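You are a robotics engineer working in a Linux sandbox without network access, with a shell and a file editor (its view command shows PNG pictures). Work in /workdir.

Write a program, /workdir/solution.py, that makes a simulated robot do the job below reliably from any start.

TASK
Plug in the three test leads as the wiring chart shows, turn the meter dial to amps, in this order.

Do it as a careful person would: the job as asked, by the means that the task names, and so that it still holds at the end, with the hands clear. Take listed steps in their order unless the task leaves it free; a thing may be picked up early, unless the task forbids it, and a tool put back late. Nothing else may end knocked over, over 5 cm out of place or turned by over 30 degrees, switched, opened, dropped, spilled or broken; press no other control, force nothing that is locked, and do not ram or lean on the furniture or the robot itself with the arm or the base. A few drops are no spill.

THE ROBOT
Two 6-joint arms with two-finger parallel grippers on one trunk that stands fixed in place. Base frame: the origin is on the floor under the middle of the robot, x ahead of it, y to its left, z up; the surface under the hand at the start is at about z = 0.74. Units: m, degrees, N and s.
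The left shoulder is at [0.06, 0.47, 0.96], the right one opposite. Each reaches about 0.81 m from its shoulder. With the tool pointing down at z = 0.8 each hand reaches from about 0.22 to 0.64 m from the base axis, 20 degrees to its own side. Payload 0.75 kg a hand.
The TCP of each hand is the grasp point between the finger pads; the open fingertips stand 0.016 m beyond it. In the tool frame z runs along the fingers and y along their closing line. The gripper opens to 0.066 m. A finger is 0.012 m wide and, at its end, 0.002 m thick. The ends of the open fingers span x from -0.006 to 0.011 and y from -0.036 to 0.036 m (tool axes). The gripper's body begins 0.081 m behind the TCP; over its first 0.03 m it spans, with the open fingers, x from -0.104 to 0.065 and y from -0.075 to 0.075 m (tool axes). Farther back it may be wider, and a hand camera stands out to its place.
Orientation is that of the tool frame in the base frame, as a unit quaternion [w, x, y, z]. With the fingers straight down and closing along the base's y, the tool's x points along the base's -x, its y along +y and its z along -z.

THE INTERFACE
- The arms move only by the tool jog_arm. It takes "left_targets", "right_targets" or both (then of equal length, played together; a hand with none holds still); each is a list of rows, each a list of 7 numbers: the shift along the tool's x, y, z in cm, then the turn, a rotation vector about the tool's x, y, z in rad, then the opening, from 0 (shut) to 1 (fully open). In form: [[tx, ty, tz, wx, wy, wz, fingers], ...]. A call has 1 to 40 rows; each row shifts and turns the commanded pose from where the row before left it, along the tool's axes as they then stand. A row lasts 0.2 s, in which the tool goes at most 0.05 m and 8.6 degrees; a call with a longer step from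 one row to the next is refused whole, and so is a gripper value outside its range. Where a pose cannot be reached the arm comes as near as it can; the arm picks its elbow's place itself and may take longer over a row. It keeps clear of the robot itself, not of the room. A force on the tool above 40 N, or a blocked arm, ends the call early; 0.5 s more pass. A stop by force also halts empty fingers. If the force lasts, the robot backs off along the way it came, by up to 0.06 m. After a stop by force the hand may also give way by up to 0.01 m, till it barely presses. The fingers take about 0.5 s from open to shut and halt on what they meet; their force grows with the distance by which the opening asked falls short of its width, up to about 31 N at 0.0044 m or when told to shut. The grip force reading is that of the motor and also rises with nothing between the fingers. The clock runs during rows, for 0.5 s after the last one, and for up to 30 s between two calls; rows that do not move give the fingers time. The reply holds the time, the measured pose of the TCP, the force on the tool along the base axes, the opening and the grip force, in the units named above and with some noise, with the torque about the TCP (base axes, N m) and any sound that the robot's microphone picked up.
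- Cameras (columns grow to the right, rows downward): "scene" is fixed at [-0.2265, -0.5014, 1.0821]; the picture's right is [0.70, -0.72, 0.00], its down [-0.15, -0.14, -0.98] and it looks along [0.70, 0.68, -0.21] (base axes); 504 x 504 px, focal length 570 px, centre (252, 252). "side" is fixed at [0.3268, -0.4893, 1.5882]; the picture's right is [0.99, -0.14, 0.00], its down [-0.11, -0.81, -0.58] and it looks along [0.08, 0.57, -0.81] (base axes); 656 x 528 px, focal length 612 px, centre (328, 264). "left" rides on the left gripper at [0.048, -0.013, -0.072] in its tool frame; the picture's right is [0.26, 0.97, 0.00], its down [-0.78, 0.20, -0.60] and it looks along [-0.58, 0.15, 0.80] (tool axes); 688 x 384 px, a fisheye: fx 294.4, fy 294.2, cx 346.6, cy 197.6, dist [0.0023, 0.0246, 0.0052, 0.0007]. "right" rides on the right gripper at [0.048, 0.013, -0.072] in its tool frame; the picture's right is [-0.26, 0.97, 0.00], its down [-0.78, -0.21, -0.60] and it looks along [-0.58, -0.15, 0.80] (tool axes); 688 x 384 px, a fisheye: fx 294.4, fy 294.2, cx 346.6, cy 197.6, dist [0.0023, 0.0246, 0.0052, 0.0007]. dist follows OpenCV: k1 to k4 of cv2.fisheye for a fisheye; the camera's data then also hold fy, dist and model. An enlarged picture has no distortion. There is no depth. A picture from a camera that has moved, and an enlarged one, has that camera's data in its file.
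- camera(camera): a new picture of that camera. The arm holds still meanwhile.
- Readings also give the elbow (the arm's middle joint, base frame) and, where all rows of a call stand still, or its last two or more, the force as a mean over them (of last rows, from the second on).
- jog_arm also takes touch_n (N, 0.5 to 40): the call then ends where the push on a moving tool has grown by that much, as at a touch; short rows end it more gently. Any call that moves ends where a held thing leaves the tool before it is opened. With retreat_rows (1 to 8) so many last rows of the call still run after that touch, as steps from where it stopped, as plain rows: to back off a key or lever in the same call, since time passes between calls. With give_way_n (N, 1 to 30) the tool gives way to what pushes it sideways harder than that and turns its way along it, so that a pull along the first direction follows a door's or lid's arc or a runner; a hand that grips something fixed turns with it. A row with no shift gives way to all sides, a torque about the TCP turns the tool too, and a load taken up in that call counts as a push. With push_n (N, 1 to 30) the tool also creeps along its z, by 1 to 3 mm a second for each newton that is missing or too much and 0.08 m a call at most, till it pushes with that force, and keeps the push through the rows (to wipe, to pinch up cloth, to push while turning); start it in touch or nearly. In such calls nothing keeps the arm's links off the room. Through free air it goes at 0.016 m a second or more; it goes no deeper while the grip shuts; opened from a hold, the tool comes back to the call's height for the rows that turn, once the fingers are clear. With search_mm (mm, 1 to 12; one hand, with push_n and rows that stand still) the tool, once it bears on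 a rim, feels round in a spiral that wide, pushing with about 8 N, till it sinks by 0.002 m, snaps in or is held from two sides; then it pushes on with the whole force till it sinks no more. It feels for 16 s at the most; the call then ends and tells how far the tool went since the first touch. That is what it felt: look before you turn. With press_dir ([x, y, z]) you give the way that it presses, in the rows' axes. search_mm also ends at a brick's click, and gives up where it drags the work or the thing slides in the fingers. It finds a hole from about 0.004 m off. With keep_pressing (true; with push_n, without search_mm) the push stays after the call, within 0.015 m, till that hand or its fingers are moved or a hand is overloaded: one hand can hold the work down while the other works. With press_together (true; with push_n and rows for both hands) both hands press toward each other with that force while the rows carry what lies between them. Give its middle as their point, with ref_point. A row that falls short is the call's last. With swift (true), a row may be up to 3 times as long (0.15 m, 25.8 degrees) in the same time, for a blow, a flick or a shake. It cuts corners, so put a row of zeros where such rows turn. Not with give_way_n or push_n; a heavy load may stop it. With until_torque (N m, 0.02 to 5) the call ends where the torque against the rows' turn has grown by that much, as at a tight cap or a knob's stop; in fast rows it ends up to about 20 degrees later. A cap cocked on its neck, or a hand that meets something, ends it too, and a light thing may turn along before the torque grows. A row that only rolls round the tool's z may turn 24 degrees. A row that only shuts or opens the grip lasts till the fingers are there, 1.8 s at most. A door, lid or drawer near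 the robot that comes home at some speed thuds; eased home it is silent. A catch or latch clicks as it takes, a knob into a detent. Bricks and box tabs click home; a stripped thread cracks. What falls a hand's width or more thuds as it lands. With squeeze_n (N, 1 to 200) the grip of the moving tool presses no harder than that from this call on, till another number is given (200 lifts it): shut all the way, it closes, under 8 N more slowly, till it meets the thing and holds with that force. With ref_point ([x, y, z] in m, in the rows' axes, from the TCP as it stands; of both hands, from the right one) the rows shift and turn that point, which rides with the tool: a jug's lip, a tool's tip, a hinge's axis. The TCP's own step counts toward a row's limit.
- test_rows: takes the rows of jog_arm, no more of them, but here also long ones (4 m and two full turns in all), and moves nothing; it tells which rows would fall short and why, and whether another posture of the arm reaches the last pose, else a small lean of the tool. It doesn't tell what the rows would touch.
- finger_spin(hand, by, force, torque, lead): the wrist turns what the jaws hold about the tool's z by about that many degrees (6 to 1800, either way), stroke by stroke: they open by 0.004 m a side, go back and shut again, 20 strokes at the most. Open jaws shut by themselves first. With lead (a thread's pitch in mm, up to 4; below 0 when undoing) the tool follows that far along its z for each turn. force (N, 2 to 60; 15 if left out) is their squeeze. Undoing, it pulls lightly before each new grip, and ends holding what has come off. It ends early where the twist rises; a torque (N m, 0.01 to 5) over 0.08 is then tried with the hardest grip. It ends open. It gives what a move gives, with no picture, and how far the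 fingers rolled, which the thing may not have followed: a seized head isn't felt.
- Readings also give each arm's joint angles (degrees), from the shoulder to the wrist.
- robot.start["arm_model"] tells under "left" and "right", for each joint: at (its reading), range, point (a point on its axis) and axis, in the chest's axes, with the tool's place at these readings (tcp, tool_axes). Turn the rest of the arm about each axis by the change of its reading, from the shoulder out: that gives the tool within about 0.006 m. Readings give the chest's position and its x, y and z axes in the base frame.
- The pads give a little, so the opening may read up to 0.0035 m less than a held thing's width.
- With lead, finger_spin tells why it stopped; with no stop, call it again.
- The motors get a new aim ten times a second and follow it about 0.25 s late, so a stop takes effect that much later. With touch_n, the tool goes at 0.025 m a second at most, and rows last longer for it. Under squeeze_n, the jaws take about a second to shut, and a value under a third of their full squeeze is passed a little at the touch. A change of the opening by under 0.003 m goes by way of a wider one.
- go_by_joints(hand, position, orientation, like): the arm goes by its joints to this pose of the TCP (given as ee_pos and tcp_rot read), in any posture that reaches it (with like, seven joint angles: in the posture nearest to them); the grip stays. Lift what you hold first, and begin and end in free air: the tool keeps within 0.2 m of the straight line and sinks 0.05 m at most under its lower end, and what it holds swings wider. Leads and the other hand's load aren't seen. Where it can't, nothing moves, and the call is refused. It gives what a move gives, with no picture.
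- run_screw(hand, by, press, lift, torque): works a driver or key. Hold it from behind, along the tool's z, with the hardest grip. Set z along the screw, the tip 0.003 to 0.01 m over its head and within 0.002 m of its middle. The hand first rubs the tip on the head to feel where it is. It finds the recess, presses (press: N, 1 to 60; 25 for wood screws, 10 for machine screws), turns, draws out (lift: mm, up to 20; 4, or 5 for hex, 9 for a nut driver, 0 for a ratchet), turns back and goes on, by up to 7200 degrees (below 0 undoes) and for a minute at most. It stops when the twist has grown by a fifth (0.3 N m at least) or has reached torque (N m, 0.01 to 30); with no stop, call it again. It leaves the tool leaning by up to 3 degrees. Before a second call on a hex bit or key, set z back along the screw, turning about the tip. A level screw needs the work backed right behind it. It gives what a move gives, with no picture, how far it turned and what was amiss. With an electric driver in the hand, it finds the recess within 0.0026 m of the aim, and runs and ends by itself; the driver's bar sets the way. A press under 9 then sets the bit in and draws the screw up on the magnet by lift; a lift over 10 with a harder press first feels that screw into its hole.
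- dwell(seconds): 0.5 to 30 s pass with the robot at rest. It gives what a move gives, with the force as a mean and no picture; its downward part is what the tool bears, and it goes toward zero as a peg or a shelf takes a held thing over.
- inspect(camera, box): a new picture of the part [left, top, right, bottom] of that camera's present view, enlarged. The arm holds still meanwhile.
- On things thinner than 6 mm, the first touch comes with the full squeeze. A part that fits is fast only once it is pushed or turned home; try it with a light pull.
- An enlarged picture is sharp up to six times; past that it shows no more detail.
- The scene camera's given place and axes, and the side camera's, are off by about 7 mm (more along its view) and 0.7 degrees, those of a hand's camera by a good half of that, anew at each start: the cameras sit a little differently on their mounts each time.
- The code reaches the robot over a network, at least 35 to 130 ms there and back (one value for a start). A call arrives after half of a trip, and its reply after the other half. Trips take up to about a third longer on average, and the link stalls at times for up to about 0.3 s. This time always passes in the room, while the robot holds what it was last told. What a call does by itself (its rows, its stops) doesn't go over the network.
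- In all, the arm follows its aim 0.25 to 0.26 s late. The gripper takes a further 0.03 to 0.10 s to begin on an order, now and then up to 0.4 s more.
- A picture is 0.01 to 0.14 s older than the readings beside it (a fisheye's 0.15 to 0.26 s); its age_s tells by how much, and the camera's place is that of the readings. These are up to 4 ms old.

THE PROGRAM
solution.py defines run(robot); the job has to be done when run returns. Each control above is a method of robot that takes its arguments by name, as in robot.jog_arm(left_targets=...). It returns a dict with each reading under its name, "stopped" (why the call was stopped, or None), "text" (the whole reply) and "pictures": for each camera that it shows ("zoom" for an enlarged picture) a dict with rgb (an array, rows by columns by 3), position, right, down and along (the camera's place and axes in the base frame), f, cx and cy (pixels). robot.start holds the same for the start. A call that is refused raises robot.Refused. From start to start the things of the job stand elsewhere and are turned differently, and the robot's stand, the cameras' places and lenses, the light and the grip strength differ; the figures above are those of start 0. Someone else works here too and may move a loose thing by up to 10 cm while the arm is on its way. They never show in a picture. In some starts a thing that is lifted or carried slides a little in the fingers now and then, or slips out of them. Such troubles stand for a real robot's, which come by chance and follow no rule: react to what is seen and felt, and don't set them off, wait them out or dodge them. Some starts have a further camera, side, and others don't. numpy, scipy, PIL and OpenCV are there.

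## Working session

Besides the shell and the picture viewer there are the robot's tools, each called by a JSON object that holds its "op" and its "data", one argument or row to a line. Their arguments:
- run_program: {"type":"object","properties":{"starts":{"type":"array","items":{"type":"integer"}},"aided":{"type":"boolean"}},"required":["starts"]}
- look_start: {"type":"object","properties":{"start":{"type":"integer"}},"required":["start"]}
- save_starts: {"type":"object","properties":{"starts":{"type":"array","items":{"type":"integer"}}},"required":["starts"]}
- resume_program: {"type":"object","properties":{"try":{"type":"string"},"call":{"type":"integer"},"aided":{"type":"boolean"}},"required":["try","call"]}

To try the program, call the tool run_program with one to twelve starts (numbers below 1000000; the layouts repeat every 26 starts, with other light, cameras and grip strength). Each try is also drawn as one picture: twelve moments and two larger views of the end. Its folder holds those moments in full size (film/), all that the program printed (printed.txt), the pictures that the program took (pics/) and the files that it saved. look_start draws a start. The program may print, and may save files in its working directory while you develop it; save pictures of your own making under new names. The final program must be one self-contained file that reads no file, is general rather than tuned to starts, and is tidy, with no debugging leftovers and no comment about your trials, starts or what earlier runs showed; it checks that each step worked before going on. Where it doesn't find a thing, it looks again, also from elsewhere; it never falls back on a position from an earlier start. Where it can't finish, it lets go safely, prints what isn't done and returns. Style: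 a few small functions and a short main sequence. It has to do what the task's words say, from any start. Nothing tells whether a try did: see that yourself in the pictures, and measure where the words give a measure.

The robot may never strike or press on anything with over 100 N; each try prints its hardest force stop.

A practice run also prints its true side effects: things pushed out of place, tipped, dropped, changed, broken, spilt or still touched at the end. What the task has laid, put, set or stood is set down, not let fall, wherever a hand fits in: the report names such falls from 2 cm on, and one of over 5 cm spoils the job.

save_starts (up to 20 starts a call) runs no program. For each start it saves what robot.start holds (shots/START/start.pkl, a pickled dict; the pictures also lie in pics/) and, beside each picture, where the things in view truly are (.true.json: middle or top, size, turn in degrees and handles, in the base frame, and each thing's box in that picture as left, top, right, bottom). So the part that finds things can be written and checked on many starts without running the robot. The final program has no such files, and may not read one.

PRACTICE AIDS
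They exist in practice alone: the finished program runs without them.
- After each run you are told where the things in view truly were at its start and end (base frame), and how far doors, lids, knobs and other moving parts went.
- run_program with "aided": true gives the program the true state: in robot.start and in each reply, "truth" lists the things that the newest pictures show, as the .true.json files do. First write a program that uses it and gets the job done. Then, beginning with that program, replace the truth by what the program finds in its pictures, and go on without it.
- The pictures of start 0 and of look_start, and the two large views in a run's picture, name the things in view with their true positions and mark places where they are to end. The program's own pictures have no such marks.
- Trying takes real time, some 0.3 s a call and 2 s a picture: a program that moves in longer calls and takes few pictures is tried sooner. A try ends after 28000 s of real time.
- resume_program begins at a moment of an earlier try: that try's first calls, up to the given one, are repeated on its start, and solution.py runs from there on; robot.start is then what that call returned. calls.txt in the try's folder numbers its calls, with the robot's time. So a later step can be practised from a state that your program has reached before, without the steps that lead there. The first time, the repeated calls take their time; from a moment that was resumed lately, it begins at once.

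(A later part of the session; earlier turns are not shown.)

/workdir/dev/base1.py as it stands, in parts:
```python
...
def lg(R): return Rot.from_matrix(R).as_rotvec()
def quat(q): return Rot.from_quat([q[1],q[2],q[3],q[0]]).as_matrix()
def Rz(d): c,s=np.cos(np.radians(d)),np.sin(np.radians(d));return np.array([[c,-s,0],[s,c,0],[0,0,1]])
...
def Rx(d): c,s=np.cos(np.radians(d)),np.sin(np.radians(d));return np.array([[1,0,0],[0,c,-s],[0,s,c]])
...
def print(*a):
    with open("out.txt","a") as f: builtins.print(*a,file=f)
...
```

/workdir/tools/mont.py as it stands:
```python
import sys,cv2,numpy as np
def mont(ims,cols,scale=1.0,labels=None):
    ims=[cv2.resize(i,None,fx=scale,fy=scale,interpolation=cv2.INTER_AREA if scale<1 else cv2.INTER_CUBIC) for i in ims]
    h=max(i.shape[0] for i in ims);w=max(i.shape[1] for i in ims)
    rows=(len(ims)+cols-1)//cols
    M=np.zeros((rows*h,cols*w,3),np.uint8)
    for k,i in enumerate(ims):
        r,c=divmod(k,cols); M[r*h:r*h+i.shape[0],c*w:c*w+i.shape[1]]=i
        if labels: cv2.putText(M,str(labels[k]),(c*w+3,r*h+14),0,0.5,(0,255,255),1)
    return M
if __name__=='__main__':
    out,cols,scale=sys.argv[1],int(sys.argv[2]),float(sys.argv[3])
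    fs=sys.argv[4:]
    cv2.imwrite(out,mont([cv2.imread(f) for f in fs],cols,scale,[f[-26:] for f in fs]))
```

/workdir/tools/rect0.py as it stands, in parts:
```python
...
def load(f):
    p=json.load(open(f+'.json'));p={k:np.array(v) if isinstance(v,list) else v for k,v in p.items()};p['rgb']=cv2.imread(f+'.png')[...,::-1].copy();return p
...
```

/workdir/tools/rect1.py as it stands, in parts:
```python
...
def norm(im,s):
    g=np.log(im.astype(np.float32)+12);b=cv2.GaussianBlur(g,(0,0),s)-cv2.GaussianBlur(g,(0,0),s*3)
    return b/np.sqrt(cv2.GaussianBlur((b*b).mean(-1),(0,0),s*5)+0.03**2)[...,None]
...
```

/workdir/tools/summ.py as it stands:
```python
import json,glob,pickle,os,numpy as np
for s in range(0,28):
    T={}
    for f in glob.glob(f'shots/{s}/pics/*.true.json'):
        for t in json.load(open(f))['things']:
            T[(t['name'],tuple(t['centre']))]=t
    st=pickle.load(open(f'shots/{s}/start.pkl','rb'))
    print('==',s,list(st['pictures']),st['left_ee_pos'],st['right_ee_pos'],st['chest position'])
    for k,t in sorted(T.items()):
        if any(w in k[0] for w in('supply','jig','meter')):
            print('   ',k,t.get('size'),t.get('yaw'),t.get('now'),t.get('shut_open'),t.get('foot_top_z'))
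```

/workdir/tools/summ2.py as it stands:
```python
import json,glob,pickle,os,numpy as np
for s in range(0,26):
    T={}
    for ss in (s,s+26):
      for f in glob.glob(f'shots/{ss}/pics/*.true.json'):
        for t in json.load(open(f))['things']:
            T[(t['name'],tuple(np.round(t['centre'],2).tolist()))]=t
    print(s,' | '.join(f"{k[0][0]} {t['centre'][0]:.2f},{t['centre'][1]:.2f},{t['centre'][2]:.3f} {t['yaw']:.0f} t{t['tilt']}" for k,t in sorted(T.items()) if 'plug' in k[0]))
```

```bash
cd /workdir && python3 tools/summ.py | head -40; python3 tools/summ2.py | head -90
```

```text
== 0 ['scene', 'right', 'left', 'side'] [0.3743, 0.1876, 1.012] [0.3312, -0.1246, 1.0123] [-0.0, -0.0, 0.96]
    ('bench supply', (0.59, 0.278, 0.81)) [0.104, 0.18, 0.14] -96.0 None None [0.74, 0.88]
    ('meter dial', (0.58, -0.086, 0.782)) None None 0.0 [0.0, 135.0] None
    ('orange multimeter', (0.591, -0.089, 0.758)) [0.094, 0.182, 0.036] -102.0 None None [0.74, 0.776]
    ('test jig', (0.567, 0.085, 0.759)) [0.096, 0.12, 0.038] -103.0 None None [0.74, 0.778]
== 1 ['scene', 'right', 'left', 'side'] [0.2732, 0.0976, 1.0575] [0.3563, -0.2185, 1.0493] [-0.0, 0.0001, 0.9601]
    ('bench supply', (0.543, 0.259, 0.81)) [0.104, 0.18, 0.14] -76.0 None None [0.74, 0.88]
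    ('meter dial', (0.556, -0.094, 0.782)) None None 0.0 [0.0, 135.0] None
    ('orange multimeter', (0.568, -0.092, 0.758)) [0.094, 0.182, 0.036] -80.0 None None [0.74, 0.776]
    ('test jig', (0.551, 0.047, 0.759)) [0.096, 0.12, 0.038] -96.0 None None [0.74, 0.778]
== 2 ['scene', 'right', 'left', 'side'] [0.3248, 0.1418, 1.0391] [0.2694, -0.1073, 1.0892] [0.0001, 0.0002, 0.96]
    ('bench supply', (0.656, 0.252, 0.81)) [0.104, 0.18, 0.14] -63.0 None None [0.74, 0.88]
    ('meter dial', (0.521, -0.107, 0.782)) None None 0.0 [0.0, 135.0] None
    ('orange multimeter', (0.533, -0.107, 0.758)) [0.094, 0.182, 0.036] -91.0 None None [0.74, 0.776]
    ('test jig', (0.597, 0.026, 0.759)) [0.096, 0.12, 0.038] -77.0 None None [0.74, 0.778]
== 3 ['scene', 'right', 'left', 'side'] [0.2822, 0.0704, 1.0886] [0.3708, -0.2419, 1.0699] [0.0, 0.0001, 0.96]
    ('meter dial', (0.56, -0.136, 0.782)) None None 0.0 [0.0, 135.0] None
    ('orange multimeter', (0.572, -0.134, 0.758)) [0.094, 0.182, 0.036] -82.0 None None [0.74, 0.776]
    ('test jig', (0.529, 0.021, 0.759)) [0.096, 0.12, 0.038] -68.0 None None [0.74, 0.778]
== 4 ['scene', 'right', 'left', 'side'] [0.3433, 0.087, 1.0121] [0.2942, -0.1971, 1.1286] [-0.0, 0.0001, 0.96]
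    ('bench supply', (0.681, 0.248, 0.81)) [0.104, 0.18, 0.14] -75.0 None None [0.74, 0.88]
    ('meter dial', (0.535, -0.154, 0.782)) None None 0.0 [0.0, 135.0] None
    ('orange multimeter', (0.547, -0.158, 0.758)) [0.094, 0.182, 0.036] -112.0 None None [0.74, 0.776]
    ('test jig', (0.54, 0.066, 0.759)) [0.096, 0.12, 0.038] -75.0 None None [0.74, 0.778]
== 5 ['scene', 'right', 'left', 'side'] [0.2872, 0.0439, 1.0641] [0.3276, -0.3108, 1.0393] [-0.0001, 0.0001, 0.96]
    ('bench supply', (0.619, 0.101, 0.81)) [0.104, 0.18, 0.14] -116.0 None None [0.74, 0.88]
    ('meter dial', (0.557, -0.192, 0.782)) None None 0.0 [0.0, 135.0] None
    ('orange multimeter', (0.569, -0.192, 0.758)) [0.094, 0.182, 0.036] -90.0 None None [0.74, 0.776]
== 6 ['scene', 'right', 'left', 'side'] [0.3516, 0.0407, 1.0104] [0.307, -0.2848, 1.1289] [-0.0, -0.0001, 0.96]
    ('bench supply', (0.642, 0.134, 0.81)) [0.104, 0.18, 0.14] -74.0 None None [0.74, 0.88]
    ('meter dial', (0.525, -0.218, 0.782)) None None 0.0 [0.0, 135.0] None
    ('orange multimeter', (0.537, -0.219, 0.758)) [0.094, 0.182, 0.036] -96.0 None None [0.74, 0.776]
    ('test jig', (0.498, -0.071, 0.759)) [0.096, 0.12, 0.038] -91.0 None None [0.74, 0.778]
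== 7 ['scene', 'right', 'left', 'side'] [0.313, 0.1663, 1.0794] [0.3274, -0.1344, 1.012] [-0.0001, -0.0002, 0.9599]
    ('bench supply', (0.597, 0.271, 0.81)) [0.104, 0.18, 0.14] -72.0 None None [0.74, 0.88]
    ('meter dial', (0.567, -0.128, 0.782)) None None 0.0 [0.0, 135.0] None
    ('orange multimeter', (0.578, -0.13, 0.758)) [0.094, 0.182, 0.036] -103.0 None None [0.74, 0.776]
    ('test jig', (0.578, 0.089, 0.759)) [0.096, 0.12, 0.038] -55.0 None None [0.74, 0.778]
== 8 ['scene', 'right', 'left', 'side'] [0.2628, 0.1224, 1.0731] [0.324, -0.144, 1.0659] [0.0002, -0.0001, 0.9597]
    ('meter dial', (0.532, -0.068, 0.782)) None None 0.0 [0.0, 135.0] None
0 b 0.37,-0.13,0.746 59 t90 | b 0.47,0.29,0.746 102 t90 | r 0.30,-0.16,0.746 -109 t90 | r 0.32,0.37,0.746 -87 t90 | y 0.39,-0.03,0.746 -103 t90 | y 0.39,0.37,0.746 -72 t90
1 b 0.36,0.32,0.746 -68 t90 | b 0.43,-0.11,0.746 -104 t90 | r 0.25,-0.20,0.746 -107 t90 | r 0.25,0.32,0.746 -85 t90 | y 0.33,0.17,0.746 -70 t90 | y 0.35,-0.23,0.746 -101 t90
2 b 0.29,0.18,0.746 -153 t90 | b 0.42,-0.23,0.746 24 t90 | r 0.22,0.28,0.746 -83 t90 | r 0.23,-0.25,0.746 -105 t90 | y 0.36,-0.05,0.746 -155 t90 | y 0.38,0.34,0.746 -75 t90
3 b 0.44,-0.28,0.746 136 t90 | b 0.49,0.15,0.746 -30 t90 | r 0.23,-0.30,0.746 -109 t90 | r 0.26,0.22,0.746 -87 t90 | y 0.34,-0.28,0.746 -114 t90 | y 0.42,0.11,0.746 -84 t90
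4 b 0.41,-0.20,0.746 -114 t90 | b 0.42,0.24,0.746 -78 t90 | r 0.22,0.34,0.746 -84 t90 | r 0.23,-0.19,0.746 -105 t90 | y 0.27,-0.23,0.746 -106 t90 | y 0.29,0.17,0.746 -75 t90
5 b 0.42,0.08,0.746 -73 t90 | b 0.45,-0.35,0.746 -108 t90 | r 0.30,-0.26,0.746 -106 t90 | r 0.30,0.26,0.746 -85 t90 | y 0.47,0.07,0.746 19 t90 | y 0.49,-0.32,0.746 150 t90
6 b 0.36,-0.20,0.746 -126 t90 | b 0.46,0.22,0.746 -90 t90 | r 0.24,0.25,0.746 -80 t90 | r 0.28,-0.28,0.746 -102 t90 | y 0.31,-0.34,0.746 -104 t90 | y 0.32,0.05,0.746 -73 t90
7 b 0.41,-0.12,0.746 178 t90 | b 0.46,0.30,0.746 -63 t90 | b 0.46,0.31,0.746 -63 t90 | r 0.30,0.36,0.746 -82 t90 | r 0.33,-0.16,0.746 -103 t90 | y 0.42,0.39,0.746 -61 t90 | y 0.47,0.00,0.746 -85 t90
8 b 0.41,-0.07,0.746 -122 t90 | b 0.41,-0.07,0.746 -122 t90 | b 0.49,0.35,0.746 -87 t90 | r 0.25,0.35,0.746 -83 t90 | r 0.26,-0.17,0.746 -104 t90 | y 0.33,-0.04,0.746 -119 t90 | y 0.44,0.34,0.746 -88 t90
9 b 0.37,-0.12,0.746 -116 t90 | b 0.41,0.31,0.746 -83 t90 | r 0.30,0.32,0.746 -140 t90 | r 0.37,-0.20,0.746 -35 t90 | y 0.32,-0.15,0.746 -136 t90 | y 0.37,0.24,0.746 -43 t90
10 b 0.40,0.27,0.746 -74 t90 | b 0.42,-0.17,0.746 -109 t90 | r 0.27,0.23,0.746 -83 t90 | r 0.28,-0.29,0.746 -105 t90 | y 0.31,0.24,0.746 -69 t90 | y 0.34,-0.15,0.746 -99 t90
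11 b 0.40,-0.24,0.746 -116 t90 | b 0.43,0.19,0.746 -81 t90 | r 0.24,0.25,0.746 -79 t90 | r 0.29,-0.27,0.746 -101 t90 | y 0.31,0.19,0.746 -70 t90 | y 0.33,-0.20,0.746 -100 t90
12 b 0.42,-0.24,0.746 -113 t90 | b 0.42,0.20,0.746 -77 t90 | r 0.24,0.27,0.746 -80 t90 | r 0.29,-0.26,0.746 -101 t90 | y 0.32,-0.04,0.746 -119 t90 | y 0.43,0.33,0.746 -89 t90
13 b 0.46,0.04,0.746 65 t90 | b 0.51,-0.39,0.746 -175 t90 | r 0.28,-0.37,0.746 -113 t90 | r 0.34,0.15,0.746 -91 t90 | y 0.34,-0.27,0.746 -109 t90 | y 0.38,0.13,0.746 -78 t90
14 b 0.42,-0.01,0.746 -125 t90 | b 0.51,0.41,0.746 -89 t90 | r 0.26,0.37,0.746 -56 t90 | r 0.32,-0.15,0.746 -110 t90 | y 0.27,-0.14,0.746 -104 t90 | y 0.31,0.24,0.746 -62 t90
15 b 0.36,-0.20,0.746 -122 t90 | b 0.44,0.23,0.746 -87 t90 | r 0.27,0.21,0.746 -82 t90 | r 0.29,-0.31,0.746 -104 t90 | y 0.31,-0.17,0.746 -108 t90 | y 0.35,0.22,0.746 -78 t90
16 b 0.42,-0.27,0.746 -120 t90 | b 0.48,0.16,0.746 -84 t90 | r 0.29,0.30,0.746 -81 t90 | r 0.32,-0.23,0.746 -103 t90 | y 0.41,0.23,0.746 -70 t90 | y 0.42,-0.16,0.746 -101 t90
17 b 0.47,-0.33,0.746 -113 t90 | b 0.48,0.10,0.746 -78 t90 | r 0.33,-0.36,0.746 -107 t90 | r 0.34,0.16,0.746 -86 t90 | y 0.35,-0.27,0.746 -112 t90 | y 0.41,0.12,0.746 -81 t90
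18 b 0.36,-0.17,0.746 -127 t90 | b 0.48,0.24,0.746 -89 t90 | r 0.25,0.33,0.746 -83 t90 | r 0.27,-0.19,0.746 -105 t90 | y 0.35,0.25,0.746 -133 t90 | y 0.44,-0.13,0.746 -9 t90
19 b 0.38,-0.26,0.746 145 t90 | b 0.44,0.17,0.746 41 t90 | r 0.26,-0.19,0.746 -112 t90 | r 0.32,0.33,0.746 -91 t90 | y 0.29,-0.14,0.746 -111 t90 | y 0.35,0.25,0.746 -81 t90
20 b 0.38,-0.22,0.746 -122 t90 | b 0.46,0.21,0.746 -86 t90 | r 0.25,-0.30,0.746 -113 t90 | r 0.31,0.22,0.746 -92 t90 | y 0.32,0.03,0.746 -71 t90 | y 0.33,-0.36,0.746 -102 t90
21 b 0.38,-0.30,0.746 -115 t90 | b 0.40,0.14,0.746 -79 t90 | r 0.22,0.23,0.746 -82 t90 | r 0.24,-0.29,0.746 -103 t90 | y 0.35,-0.29,0.746 -105 t90 | y 0.36,0.10,0.746 -75 t90
22 b 0.40,-0.27,0.746 -113 t90 | b 0.41,0.16,0.746 -78 t90 | r 0.25,0.19,0.746 -83 t90 | r 0.27,-0.33,0.746 -104 t90 | y 0.29,0.09,0.746 -66 t90 | y 0.34,-0.31,0.746 -96 t90
23 b 0.37,-0.27,0.746 -122 t90 | b 0.44,0.16,0.746 -86 t90 | r 0.23,0.24,0.746 -81 t90 | r 0.26,-0.28,0.746 -102 t90 | y 0.34,0.21,0.746 -71 t90 | y 0.35,-0.18,0.746 -102 t90
24 b 0.43,-0.22,0.746 -111 t90 | b 0.44,0.22,0.746 -76 t90 | r 0.30,-0.27,0.746 -111 t90 | r 0.35,0.25,0.746 -89 t90 | y 0.40,0.13,0.746 -164 t90 | y 0.49,-0.25,0.746 -29 t90
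25 b 0.45,-0.24,0.746 -120 t90 | b 0.51,0.19,0.746 -85 t90 | r 0.33,-0.27,0.746 126 t90 | r 0.45,0.24,0.746 155 t90 | y 0.35,-0.19,0.746 -110 t90 | y 0.40,0.20,0.746 -79 t90
```

```bash
cd /workdir && ls runs/011_start0/pics runs/007_start0/pics | grep png | tr '\n' ' '; python3 tools/mont.py v/a.png 4 0.7 $(ls runs/011_start0/pics/*.png | grep -v /000_ | head -12)
```

```text
000_left.png 000_right.png 000_scene.png 000_side.png 008_right.png 009_zoom.png 010_zoom.png 013_right.png 014_zoom.png 015_zoom.png 017_right.png 018_zoom.png 019_zoom.png 019_scene.png 020_scene.png 022_scene.png 024_scene.png 026_scene.png 027_right.png 028_zoom.png 030_scene.png 032_scene.png 034_scene.png 036_scene.png 038_scene.png 040_scene.png 042_scene.png 044_scene.png 046_scene.png 048_scene.png 050_scene.png 052_scene.png 054_scene.png 056_scene.png 058_scene.png 060_scene.png 062_scene.png 064_scene.png 065_zoom.png 068_scene.png 070_scene.png 071_zoom.png 086_scene.png 090_scene.png 092_scene.png 094_scene.png 096_scene.png 097_left.png 098_zoom.png 100_scene.png 102_scene.png 104_scene.png 106_scene.png 108_scene.png 110_scene.png 112_scene.png 114_scene.png 116_scene.png 118_scene.png 120_scene.png 122_scene.png 123_zoom.png 
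```

View /workdir/v/a.png

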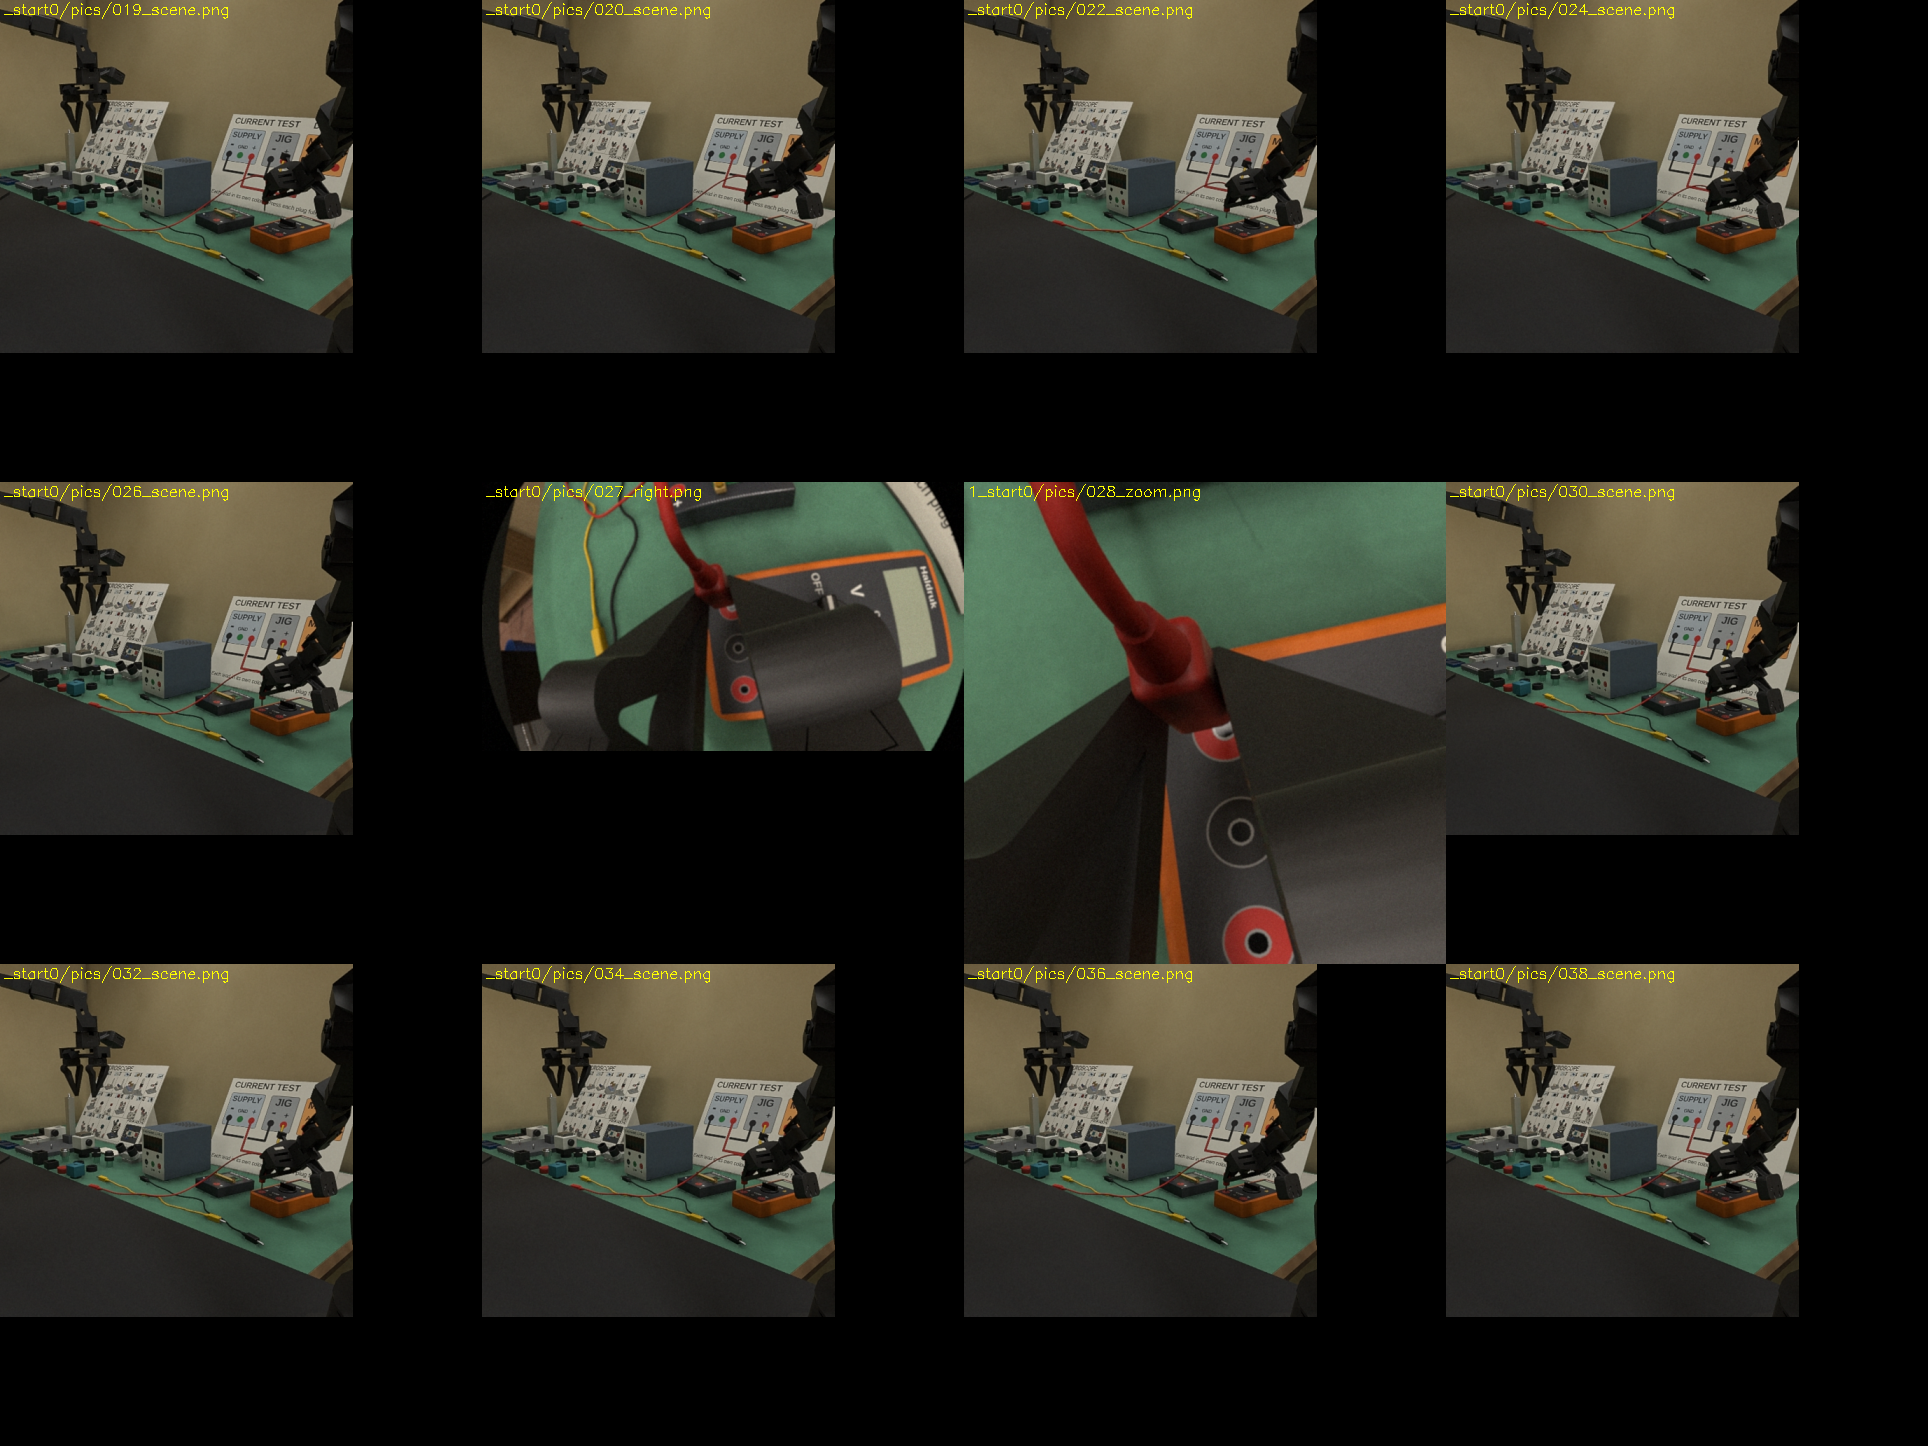

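```bash
cd /workdir
cat > tools/err0.py <<'E'
from rect0 import *
from scipy.optimize import least_squares
out,T,E=pickle.load(open('dev/al0.pkl','rb'))
log=[l for l in pickle.load(open('runs/005_start0/log.pkl','rb')) if l['tag'] in T and l['box'] is not None]
truth={'meter':(np.array([0.591,-0.089,0.776]),Rz(-102)),'jig':(np.array([0.567,0.085,0.770]),Rz(-103)),'supply':(np.array([0.59,0.278,0.74])+Rz(-96)@[0,-.09,0],Rz(-96)@Rx(90))}
for l,(n,pic,o,R) in zip(log,out):
    dR=truth[n][1]@R.T;tcp=np.array(l['state'][l['cam']+'_ee_pos']);Rt=quat(l['state'][l['cam']+'_tcp_rot'])
    f=lambda p:(truth[n][0]+dR@(p-o)-p)*1000
    print(n,l['cam'],'rotW',np.degrees(lg(dR)).round(1),'rotT',(Rt.T@np.degrees(lg(dR))).round(1),'tcp',f(tcp).round(0),np.delete(l['state'][l['cam']+'_joint angles'],2).round(0))
E
python3 tools/err0.py; grep -h "lag" runs/011_start0/out.txt | head -24
```

```text
meter right rotW [ 0.1  1.7 -0.7] rotT [0.2 1.7 0.7] tcp [ 5. -4. -3.] [ 50.  38.  63. -20.  64.  56.]
meter right rotW [ 0.8  1.8 -0.2] rotT [-1.5  1.1  0.6] tcp [ 3. -2. -3.] [40. 41. 57. -3. 68. 11.]
meter right rotW [1.3 1.7 0.2] rotT [-1.9 -1.   0.2] tcp [-1. -1. -2.] [ 29.  46.  47.  12.  78. -52.]
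meter right rotW [-0.   0.3 -1.9] rotT [1.2 0.3 1.4] tcp [ 9. -6. -1.] [ 51.  24. 109. -71.  22.  92.]
jig right rotW [ 0.2  1.7 -0.3] rotT [-0.9  1.2  0.9] tcp [ 5. -2. -2.] [52. 46. 52. -8. 52. 16.]
jig left rotW [-2.6 -0.5  1.9] rotT [ 1.5 -0.5 -2.8] tcp [-1. -9. -2.] [ 49.  40.  64. -22.  60.  58.]
jig left rotW [-1.8 -0.2  2.5] rotT [ 0.5 -1.3 -2.8] tcp [-3. -7. -2.] [38. 43. 59.  0. 62. -2.]
jig left rotW [-0.7 -1.8  3.3] rotT [-2.4 -1.1 -2.8] tcp [-10.  -5.  -3.] [ 31.  43.  55.  12.  74. -52.]
supply left rotW [-3.1  2.  -1.9] rotT [ 3.7  1.7 -1. ] tcp [-11.  -3.  -2.] [ 40.   4. 136. -93.  24. 118.]
supply left rotW [-3.1 -0.4 -0.2] rotT [ 2.6  0.7 -1.7] tcp [-8. -8. -1.] [ 45.  13. 113. -46.  46.  95.]
supply left rotW [-1.9  0.1  1. ] rotT [ 1.2 -0.7 -1.6] tcp [-4. -2.  1.] [ 25.   2. 120.  -0.  34.   0.]
   lag [ 0.01  0.71  0.31  0.07 -0.14  0.09] tau [-1.4   0.07 -3.4   0.53 -2.58  0.01]
   lag [-0.13  0.89  0.28  0.63  0.14 -0.53] tau [-1.7  -0.14 -3.75  0.53 -2.77 -0.03]
   lag [-0.15  0.84  0.31  0.7   0.32 -0.85] tau [-0.86  0.26 -3.09  0.43 -2.21 -0.09]
   lag [-0.14  0.84  0.27  0.51  0.23 -0.42] tau [-0.78  1.15 -2.01  0.37 -1.93  0.05]
   lag [-0.16  0.98  0.19 -0.17  0.51  0.21] tau [-0.45  0.99 -1.    0.2  -1.16  0.05]
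   lag [-0.14  0.95  0.22 -0.25  0.6   0.11] tau [-0.27  0.88 -1.44  0.18 -1.41 -0.04]
   lag [-0.11  0.88  0.28 -0.15  0.55 -0.08] tau [-0.65  1.06 -2.15  0.31 -1.73  0.02]
   lag [-0.07  1.17  0.12 -0.33  0.56  0.14] tau [-1.27  1.36 -1.96  0.3  -2.03  0.07]
   lag [-0.13  0.97  0.55  0.3   0.52 -0.65] tau [-1.31  1.32 -2.79  0.3  -2.23 -0.05]
   lag [-0.04  0.85  0.86  0.24  0.28 -0.33] tau [-0.7   1.78 -0.63  0.06 -1.18  0.06]
   lag [-0.02  0.99  0.79  0.05  0.39 -0.19] tau [ 0.38  2.88  0.73 -0.15 -0.62  0.02]
   lag [ 0.06  1.19  0.74 -0.31  0.33  0.51] tau [ 0.34  4.16  2.03 -0.35 -0.26  0.1 ]
   lag [ 0.06  1.47  0.74 -0.04  0.36 -0.71] tau [-0.87  3.25 -0.75 -0.18 -1.87 -0.07]
   lag [ 0.05  1.62  0.8   0.08  0.41 -0.61] tau [-0.36  2.99 -1.05  0.05 -1.68  0.01]
   lag [ 0.09  1.82  0.76 -0.03  0.4  -0.31] tau [-0.54  4.78 -0.02 -0.17 -1.56  0.03]
   lag [ 0.14  1.85  0.7  -0.4   0.57 -0.2 ] tau [-0.31  4.49  0.53 -0.39 -1.39 -0.02]
   lag [ 0.21  1.83  0.83 -0.6   0.48 -0.11] tau [ 0.38  6.22  0.4  -0.16 -1.59  0.02]
   lag [ 0.3   1.97  1.12 -0.42  0.06  0.37] tau [ 0.4   7.32  1.71 -0.56 -1.48  0.01]
   lag [ 0.24  2.34  1.02 -0.13  0.3  -0.43] tau [ 0.81  7.94  1.38 -0.52 -1.76 -0.03]
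   lag [ 0.3   2.53  1.16 -0.09  0.12 -0.8 ] tau [ 0.69  8.39  1.51 -0.46 -1.69 -0.01]
   lag [ 0.29  2.79  1.22  0.11  0.16 -0.52] tau [ 0.36  9.18  1.16 -0.33 -2.11  0.1 ]
   lag [-0.09 -0.51  0.35  0.88 -0.26 -0.59] tau [-1.07 -2.64 -4.49  0.68 -2.29 -0.1 ]
   lag [-0.37 -1.69  0.94  0.03  0.74 -0.58] tau [ 1.61 -1.5   3.39 -0.57  2.97 -0.08]
   lag [ 0.27  0.92 -0.17 -0.12  0.43 -0.06] tau [ 0.68 -0.68 -3.69 -0.75 -1.61  0.02]
```

```bash
mkdir -p /workdir/src && cd /workdir/src && cat > p1_geom.py <<'E'
"""Plug in the three test leads as the wiring chart shows, then turn the meter's dial to amps.

Lengths are in mm and angles in degrees. A pose is a 4 x 4 matrix in the base frame.
"""
import itertools

import cv2
import numpy as np
from numpy.linalg import inv, norm
from scipy.spatial.transform import Rotation

# ---------------------------------------------------------------- geometry


def shift(x=0.0, y=0.0, z=0.0):
    pose = np.eye(4)
    pose[:3, 3] = x, y, z
    return pose


def turn(x=0.0, y=0.0, z=0.0):
    """The pose that turns by this rotation vector."""
    pose = np.eye(4)
    pose[:3, :3] = cv2.Rodrigues(np.radians([x, y, z]))[0]
    return pose


def place(pose):
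    return pose[:3, 3]


def carry(pose, points):
    return np.asarray(points, float) @ pose[:3, :3].T + pose[:3, 3]


def rotation_vector(pose):
    return Rotation.from_matrix(pose[:3, :3]).as_rotvec(degrees=True)


def heading(vector):
    return np.degrees(np.arctan2(vector[1], vector[0]))


def grid(*ranges):
    return np.array(list(itertools.product(*ranges)), float)


class Trouble(Exception):
    """A step didn't work."""


E
cat > p2_arm.py <<'E'
# ---------------------------------------------------------------- the arms

TABLE = 740.0
UPPER_ARM, FOREARM, HAND, ELBOW_BEND = 305.8, 300.0, 199.8, 11.23
JOINT_RANGE = np.array([[-60, -90, 16, -168, 14, -168], [120, 66, 170, 168, 121, 168]])
FRICTION_LAG = np.array([[-0.15, -1.5, -0.4, -0.3, -0.3, -0.3], [0.15, 0.9, 0.4, 0.3, 0.3, 0.3]])
FULL_OPENING = 66.0


class Arm:
    """One arm, commanded joint by joint so that each joint's friction can be allowed for."""

    def __init__(self, robot, side):
        self.robot, self.side = robot, side
        self.sign = 1 if side == "right" else -1
        self.shoulder = np.array([60.0, -470.0 * self.sign, 960.0])
        self.lag = FRICTION_LAG.copy()
        self.way = np.zeros(6)
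        self.read(robot.start)
        self.command = self.joints
        self.opening = self.width

    def forward(self, joints):
        waist, shoulder, elbow, twist, pitch, roll = joints
        return (shift(*self.shoulder) @ turn(z=self.sign * waist) @ turn(y=shoulder + ELBOW_BEND)
                @ shift(z=UPPER_ARM) @ turn(y=elbow - ELBOW_BEND - 90) @ shift(x=FOREARM)
                @ turn(x=self.sign * twist) @ turn(y=pitch) @ turn(x=self.sign * roll)
                @ turn(y=90) @ shift(z=HAND))

    def inverse(self, pose):
        wrist = place(pose) - HAND * pose[:3, 2] - self.shoulder
        span = np.clip(norm(wrist), 50, UPPER_ARM + FOREARM - 0.01)
        rise = np.degrees(np.arcsin(wrist[2] / norm(wrist)))
        upper, fore = (np.degrees(np.arccos((a * a + span * span - b * b) / (2 * a * span)))
                       for a, b in ((UPPER_ARM, FOREARM), (FOREARM, UPPER_ARM)))
        shoulder = 90 - rise - upper - ELBOW_BEND
        hand = turn(y=rise - fore) @ turn(z=-heading(wrist)) @ pose @ turn(y=-90)
        return np.array([self.sign * heading(wrist), shoulder, fore - rise + 90 - shoulder,
                         self.sign * heading([-hand[2, 0], hand[1, 0]]),
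                         np.degrees(np.arccos(np.clip(hand[0, 0], -1, 1))),
                         self.sign * heading([hand[0, 2], hand[0, 1]])])

    def slack(self, pose):
        """How far the joints stay from their limits at this pose; below zero if it is out of reach."""
        joints = self.inverse(pose)
        return min((joints - JOINT_RANGE[0]).min(), (JOINT_RANGE[1] - joints).min())

    def read(self, reply):
        self.pose = shift(*np.multiply(reply[self.side + "_ee_pos"], 1000))
        self.pose[:3, :3] = Rotation.from_quat(np.roll(reply[self.side + "_tcp_rot"], -1)).as_matrix()
        self.joints = self.inverse(self.pose)
        self.force = np.array(reply[self.side + "_wrist_force"])
        self.width = reply[self.side + "_width"] * 1000

    def play(self, commands, rest=1, **options):
        """Send joint commands as rows; returns the robot's words."""
        poses = [self.forward(joints) for joints in [self.command, *commands]]
        steps = [inv(a) @ b for a, b in zip(poses, poses[1:])] + [np.eye(4)] * rest
        rows = [[*place(step) / 10, *np.radians(rotation_vector(step)), min(self.opening / FULL_OPENING, 1)]
                for step in steps]
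        self.command, words = [self.command, *commands][-1], ""
        for first in range(0, len(rows), 40):
            reply = self.robot.jog_arm(**{self.side + "_targets": np.array(rows[first:first + 40]).tolist()}, **options)
            self.read(reply)
            words += reply["text"]
            if reply["stopped"] or abs(self.command - self.joints).max() > 15 and first + 40 >= len(rows):
                self.command, self.way = self.joints, np.zeros(6)
                raise Trouble(f"the {self.side} arm was stopped")
        return words

    def grip(self, opening, **options):
        self.opening = opening
        self.play([], **options)

    def lead(self):
        """By how much the commands must lead the joints to keep them moving their present way."""
        return np.where(self.way == 0, self.command - self.joints, np.where(self.way > 0, *self.lag[::-1]))

    def note_lag(self):
        lag = np.clip(self.command - self.joints, FRICTION_LAG - 0.8, FRICTION_LAG + 0.8)
        self.lag = np.where([self.way < 0, self.way > 0], lag, self.lag)

    def line(self, start, goal, step=25):
        """Joints along a straight path of the fingers, while the wrist's joints turn evenly."""
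        first, last = self.inverse(start), self.inverse(goal)
        count = int(max(norm(place(goal) - place(start)) / step, norm(last - first) / 7)) + 1
        path = []
        for part in np.linspace(0, 1, count + 1)[1:]:
            joints = first + part * (last - first)
            point = place(start) + part * (place(goal) - place(start))
            for _ in range(3):
                slope = self.jacobian(joints)[:3, :3]
                miss = point - place(self.forward(joints))
                joints[:3] += np.linalg.solve(slope.T @ slope + 0.3 * np.eye(3), slope.T @ miss)
                joints = np.clip(joints, JOINT_RANGE[0] - 5, JOINT_RANGE[1] + 3)
            path.append(joints)
        return path

    def move(self, *goals, step=25):
        """Go through these poses in straight lines."""
        path = [self.joints]
        for start, goal in zip([self.pose, *goals], goals):
            path += self.line(start, goal, step)
        commands, lead = [self.command], self.command - self.joints
        for before, joints in zip(path, path[1:]):
            self.way = np.where(abs(joints - before) > 0.1, np.sign(joints - before), self.way)
            command = joints + self.lead()
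            jump = inv(self.forward(commands[-1])) @ self.forward(command)
            count = int(max(norm(place(jump)) / 45, norm(rotation_vector(jump)) / 8)) + 1
            commands += list(np.linspace(commands[-1], command, count + 1)[1:])
        words = self.play(commands[1:])
        self.note_lag()
        return words

    def jacobian(self, joints, held=np.eye(4)):
        """Shift and turn of a held frame for one degree of each joint."""
        pose = self.forward(joints) @ held
        moved = [self.forward(joints + change) @ held for change in np.eye(6) * 0.01]
        spins = [(other[:3, :3] @ pose[:3, :3].T)[[2, 0, 1], [1, 2, 0]] for other in moved]
        return np.c_[[place(other) - place(pose) for other in moved], np.degrees(spins)].T / 0.01

    def nudge(self, held, goal, axis):
        """Bring a held frame close to the goal, most of all across the axis, reversing few joints."""
        pose = self.pose @ held
        weight = np.eye(6) * 0.5
        weight[:3, :3] = 2 * np.eye(3) - 1.3 * np.outer(axis, axis)
        miss = weight @ np.r_[place(goal) - place(pose), rotation_vector(goal @ inv(pose))]
        slope = weight @ self.jacobian(self.joints, held)
        doubt = (0.2 * np.ptp(FRICTION_LAG, axis=0) * norm(slope, axis=0)) ** 2
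        choices = [np.linalg.solve(part.T @ part + 0.02 * np.eye(6), part.T @ miss)
                   for part in slope * grid(*[(0, 1)] * 6)[:, None]]
        change = min(choices, key=lambda c: norm(slope @ c - miss) ** 2 + doubt @ (c * self.way < 0))
        turning = (change != 0) & (np.sign(change) != self.way)
        self.way = np.where(turning, np.sign(change), self.way)
        taut = np.where(turning, self.joints + self.lead(), self.command)
        return self.play([taut + change / 2, taut + change], rest=0)


E
cat > dbg.py <<'E'

# ================================================================ development aids
import builtins, pickle, time
np.set_printoptions(precision=1, suppress=True, linewidth=200)
LOG = []
def say(*a):
    with open("out.txt", "a") as f: builtins.print(*a, file=f)
def show(T): return f"{place(T).round(1)} x{T[:3,0].round(2).tolist()} z{T[:3,2].round(2).tolist()}"
class Spy:
    def __init__(s, robot):
        s.r = robot; s.Refused = robot.Refused; s.n = 0; s.t0 = time.time(); s.truth = {}
        s.start = s.last = robot.start if 'time' in robot.start else robot.dwell(seconds=0.5)
    def __getattr__(s, name):
        def call(**k):
            r = getattr(s.r, name)(**k); s.n += 1
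            if 'time' in r:
                s.last = r; d = 'left' if 'left_targets' in k else 'right'
                extra = [l for l in r['text'].split('\n') if l and not l.startswith(('time:', 'left_', 'right_', 'chest', 'left joints', 'right joints'))]
                say(f"   #{s.n} {d[0]}{len(k.get(d+'_targets',[]))} t={r['time']} rt={time.time()-s.t0:.0f} p={np.multiply(r[d+'_ee_pos'],1000)} q={np.delete(r[d+'_joint angles'],2).round().astype(int)} F={np.array(r[d+'_wrist_force'])} w={r[d+'_width']*1000:.1f} {r['stopped'] or ''} {extra or ''}")
            for key, p in r.get('pictures', {}).items():
                q = dict(p); q['rgb'] = None
                LOG.append(dict(n=s.n, key=key, args=k, pic=q, truth=r.get('truth'), tag=TAG[0], state={a: b for a, b in s.last.items() if a not in ('pictures', 'text', 'truth')}))
                say(f"   #{s.n} pic {key} {k} {TAG[0]}")
            return r
        return call
TAG = ['']
def dump(): pickle.dump(LOG, open('log.pkl', 'wb'))
E
cat > ../tools/feas.py <<'E'
import json,glob,pickle,numpy as np
exec(open('src/p1_geom.py').read()+open('src/p2_arm.py').read())
np.set_printoptions(precision=0, suppress=True, linewidth=200)
class R: start=pickle.load(open('shots/0/start.pkl','rb'))
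A=[Arm(R,'left'),Arm(R,'right')]
def layout(s):
    T={}
    for f in sum([glob.glob(f'shots/{k}/pics/*.true.json') for k in (s,s+26)],[]):
        d=json.load(open(f))
        for t in d if isinstance(d,list) else d['things']: T[(t['name'],tuple(np.round(t['centre'],2)))]=t
    return list(T.values())
def plugs(T):
    out={}
    for c in('red','yellow','black'):
        L=[t for t in T if t['name']==c+' test lead']
        for t in T:
            if t['name']==c+' banana plug' and L:
                p=np.array(t['centre'])*1000;e=min(np.array(L[0]['corners'])*1000,key=lambda e:norm(e-p))
                out[c,'L' if p[1]>L[0]['centre'][1]*1000 else 'R']=shift(*p)@turn(z=heading(p-e))
    return out
def G(lean): return shift(-3)@turn(y=-lean)@turn(x=180)@shift(z=-13)
if __name__=='__main__':
  for s in range(0,26,3):
    T=layout(s);print('==',s)
    for k,P in sorted(plugs(T).items()): print(k,place(P)[:2],round(heading(P[:,0])),*[(a.side[0],a.inverse(P@G(38))) for a in A if a.slack(P@G(38))>0])
    for t in T:
        D=shift(*np.multiply(t['centre'],1000))@turn(z=t.get('yaw',0))
        if t['name']=='bench supply':
            for x in(-30,30):
                S=D@shift(x,-105,-32)@turn(z=90);print('sup',t['yaw'],*[(a.side[0],a.inverse(S@G(38))) for a in A if a.slack(S@G(38))>-12])
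        for n,o in(('test jig',(0,-42,26)),('orange multimeter',(-13,-68,33))):
            if t['name']==n:
                p=carry(D,o);print(n,p,*[(a.side[0],[h for h in range(90,271,15) if a.slack(shift(*p)@turn(z=h)@turn(y=90)@G(38))>0]) for a in A])
E
cd /workdir && python3 tools/feas.py | sed 's/array//g' | cut -c1-170 | head -64
```

```text
== 0
('black', 'L') [468. 288.] 75 ('l', ([ 40.,  48.,  84., -36.,  70., -46.]))
('black', 'R') [ 367. -134.] -103 ('r', ([ 54.,  66.,  46., -14., 103., -22.]))
('red', 'L') [323. 367.] 88 ('l', ([ 43.,  33., 120., -33.,  59., -24.]))
('red', 'R') [ 301. -157.] -92 ('l', ([ 63.,  60.,  59.,  35.,  31., 126.])) ('r', ([ 61.,  52.,  76., -16.,  87., -21.]))
('yellow', 'L') [388. 369.] 90 ('l', ([ 36.,  38., 107., -34.,  64., -31.]))
('yellow', 'R') [391. -25.] -90 ('l', ([47., 49., 83., 55., 30., 93.]))
sup -96.0 ('l', ([  25.,   25.,  126., -122.,   14.,  -42.]))
sup -96.0 ('l', ([ 34.,  27., 121., -98.,  17., -59.]))
test jig [526.  94. 785.] ('l', [90, 105, 120, 150, 165, 180, 195, 210]) ('r', [210, 225, 240])
orange multimeter [527. -62. 791.] ('l', [105, 120, 150, 165]) ('r', [165, 180, 195, 240, 255, 270])
== 3
('black', 'L') [494. 155.] 83
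('black', 'R') [ 438. -275.] -98 ('r', ([ 39.,  53.,  74., -25.,  84., -33.]))
('red', 'L') [256. 221.] 88 ('l', ([ 63.,  41., 101., -18.,  74., -18.]))
('red', 'R') [ 231. -303.] -92 ('r', ([ 60.,  33., 120., -19.,  63., -14.]))
('yellow', 'L') [421. 106.] 79 ('r', ([ 53.,  61.,  57.,  32.,  31., 131.]))
('yellow', 'R') [ 344. -280.] -101 ('r', ([ 46.,  43.,  96., -20.,  75., -22.]))
orange multimeter [ 503. -131.  791.] ('l', [120]) ('r', [135, 150, 165, 180, 195, 210, 225, 240, 255, 270])
test jig [490.   5. 785.] ('l', [90, 105, 120, 150, 165, 180, 195]) ('r', [180, 195, 210, 255, 270])
sup -90.0 ('l', ([ 38.,  33., 108., -73.,  23., -77.]))
sup -90.0 ('l', ([ 44.,  38.,  98., -61.,  29., -85.]))
== 6
('black', 'L') [464. 217.] 75 ('l', ([ 46.,  56.,  68., -32.,  80., -47.]))
('black', 'R') [ 362. -205.] -105 ('r', ([ 50.,  53.,  73., -16.,  89., -21.]))
('red', 'L') [240. 246.] 96 ('l', ([ 61.,  38., 106., -14.,  72., -13.]))
('red', 'R') [ 282. -276.] -86 ('r', ([ 57.,  37., 110., -24.,  67., -21.]))
('yellow', 'L') [318.  52.] 88 ('r', ([57., 45., 91., 62., 21., 94.]))
('yellow', 'R') [ 312. -342.] -90 ('r', ([ 46.,  34., 117., -29.,  62., -23.]))
test jig [456. -70. 785.] ('l', [90, 105, 150, 165]) ('r', [150, 165, 180, 195, 210, 240, 255, 270])
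sup -74.0 ('l', ([ 47.,  48.,  77., -49.,  47., -85.]))
sup -74.0 ('l', ([ 50.,  58.,  55., -42.,  57., -93.]))
orange multimeter [ 471. -199.  791.] ('l', []) ('r', [105, 120, 135, 150, 165, 180, 195, 225, 240, 255, 270])
== 9
('black', 'L') [406. 310.] 86 ('l', ([ 41.,  43.,  96., -32.,  70., -34.]))
('black', 'R') [ 373. -123.] -94 ('l', ([ 55.,  62.,  54.,  38.,  39., 116.]))
('red', 'L') [298. 316.] 99 ('l', ([ 48.,  36., 111., -22.,  67., -19.]))
('red', 'R') [ 368. -203.] -82 ('r', ([ 54.,  49.,  82., -26.,  79., -32.]))
('yellow', 'L') [369. 239.] 86 ('l', ([ 51.,  46.,  88., -26.,  76., -30.]))
('yellow', 'R') [ 324. -152.] -96 ('l', ([ 60.,  62.,  54.,  37.,  37., 120.])) ('r', ([ 58.,  56.,  68., -15.,  91., -21.]))
sup -59.0 ('l', ([ 49.,  36., 101., -53.,  49., -62.]))
sup -59.0 ('l', ([ 50.,  45.,  84., -47.,  56., -70.]))
test jig [536.  18. 785.] ('l', [90, 105, 120, 150, 165, 180]) ('r', [180, 195, 210, 240, 255, 270])
orange multimeter [ 484. -106.  791.] ('l', [105, 150]) ('r', [135, 150, 165, 180, 195, 210, 240, 255, 270])
== 12
('black', 'L') [423. 198.] 88 ('l', ([ 49.,  58.,  64., -25.,  88., -36.]))
('black', 'R') [ 418. -236.] -90 ('r', ([ 46.,  53.,  75., -26.,  83., -34.]))
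('red', 'L') [243. 265.] 96 ('l', ([ 60.,  37., 110., -15.,  69., -14.]))
('red', 'R') [ 289. -257.] -86 ('r', ([ 58.,  39., 105., -23.,  70., -22.]))
('yellow', 'L') [431. 334.] 73 ('l', ([ 39.,  40., 102., -41.,  61., -41.]))
('yellow', 'R') [319. -44.] -107 ('l', ([52., 49., 83., 55., 38., 83.]))
sup -83.0 ('l', ([ 45.,  29., 116., -74.,  30., -63.]))
sup -83.0 ('l', ([ 50.,  35., 104., -63.,  35., -72.]))
test jig [496.  16. 785.] ('l', [90, 105, 120, 150, 165, 180, 195]) ('r', [180, 195, 210, 255, 270])
orange multimeter [ 512. -110.  791.] ('l', [120, 135]) ('r', [150, 165, 180, 195, 210, 225, 240, 255, 270])
== 15
('black', 'L') [440. 226.] 82 ('l', ([ 46.,  54.,  72., -29.,  81., -40.]))
('black', 'R') [ 365. -201.] -101 ('r', ([ 50.,  54.,  72., -17.,  88., -23.]))
('red', 'L') [268. 209.] 94 ('l', ([ 61.,  44.,  94., -15.,  78., -17.]))
('red', 'R') [ 291. -314.] -88 ('r', ([ 52.,  34., 116., -26.,  63., -21.]))
('yellow', 'L') [347. 218.] 86 ('l', ([ 54.,  47.,  87., -24.,  78., -28.]))
('yellow', 'R') [ 313. -174.] -96 ('r', ([ 58.,  51.,  77., -15.,  87., -20.]))
orange multimeter [ 466. -162.  791.] ('l', []) ('r', [120, 135, 150, 165, 180, 195, 210, 225, 240, 255, 270])
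sup -90.0 ('l', ([ 43.,  32., 109., -73.,  26., -73.]))
```

```bash
cd /workdir && cat > src/x1.py <<'E'
def G(lean): return shift(-3)@turn(y=-lean)@turn(x=180)@shift(z=-13)
def zoom(robot,arm,box,tag):
    TAG[0]=tag;robot.inspect(camera=arm.side,box=box)
def pic(robot,arm,tag):
    TAG[0]=tag;robot.camera(camera=arm.side)
def run(robot):
    robot=Spy(robot);L,R=Arm(robot,'left'),Arm(robot,'right')
    try:
        # platform keep-out
        for z in (760,800,850,900):
            a=shift(330,-250,z)@turn(y=180);p=R.pose;rows=[]
            for T in [a]+[shift(-10*i)@a for i in range(5,25)]:
                s=inv(p)@T;p=T;rows.append([*map(float,place(s)/10),*map(float,np.radians(rotation_vector(s))),0.4])
            r=robot.test_rows(right_targets=rows);say(z,r['text'][:600])
        L.move(shift(250,400,1050)@turn(y=180))
        for arm,P,S in((R,shift(301,-157,746)@turn(z=-92),shift(591,-89,776)@turn(z=-102)@shift(-26,-68,15)@turn(z=102+190)@turn(y=90)),):
            g=G(38);arm.opening=40
            arm.move(shift(z=100)@P@g);pic(robot,arm,'h100')
            arm.move(shift(z=25)@P@g);pic(robot,arm,'h25');zoom(robot,arm,[226,60,466,300],'h25')
            arm.move(shift(z=-3)@P@g,step=8)
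            arm.grip(0);zoom(robot,arm,[226,60,466,300],'held')
            arm.move(shift(z=80)@P@g);zoom(robot,arm,[226,60,466,300],'lift')
            arm.move(S@shift(-80,0,30)@g,S@shift(-41,0,20)@g);pic(robot,arm,'hov');zoom(robot,arm,[226,0,466,240],'hov')
            robot.camera(camera='scene');robot.camera(camera='side')
            arm.move(S@shift(-26)@g,step=10);pic(robot,arm,'hov');zoom(robot,arm,[226,0,466,240],'hov')
            for d in(-23,-20,-17,-14):
                arm.nudge(inv(g)@shift(31),S@shift(31+d),S[:3,0]);say('err',place(inv(S@shift(d+31))@arm.pose@inv(g)@shift(31)),(arm.command-arm.joints).round(2).tolist())
            zoom(robot,arm,[226,0,466,240],'touch');robot.camera(camera='scene')
    finally: dump()
E
cat src/p1_geom.py src/p2_arm.py src/dbg.py src/x1.py > solution.py
```

```text
(no output)
```

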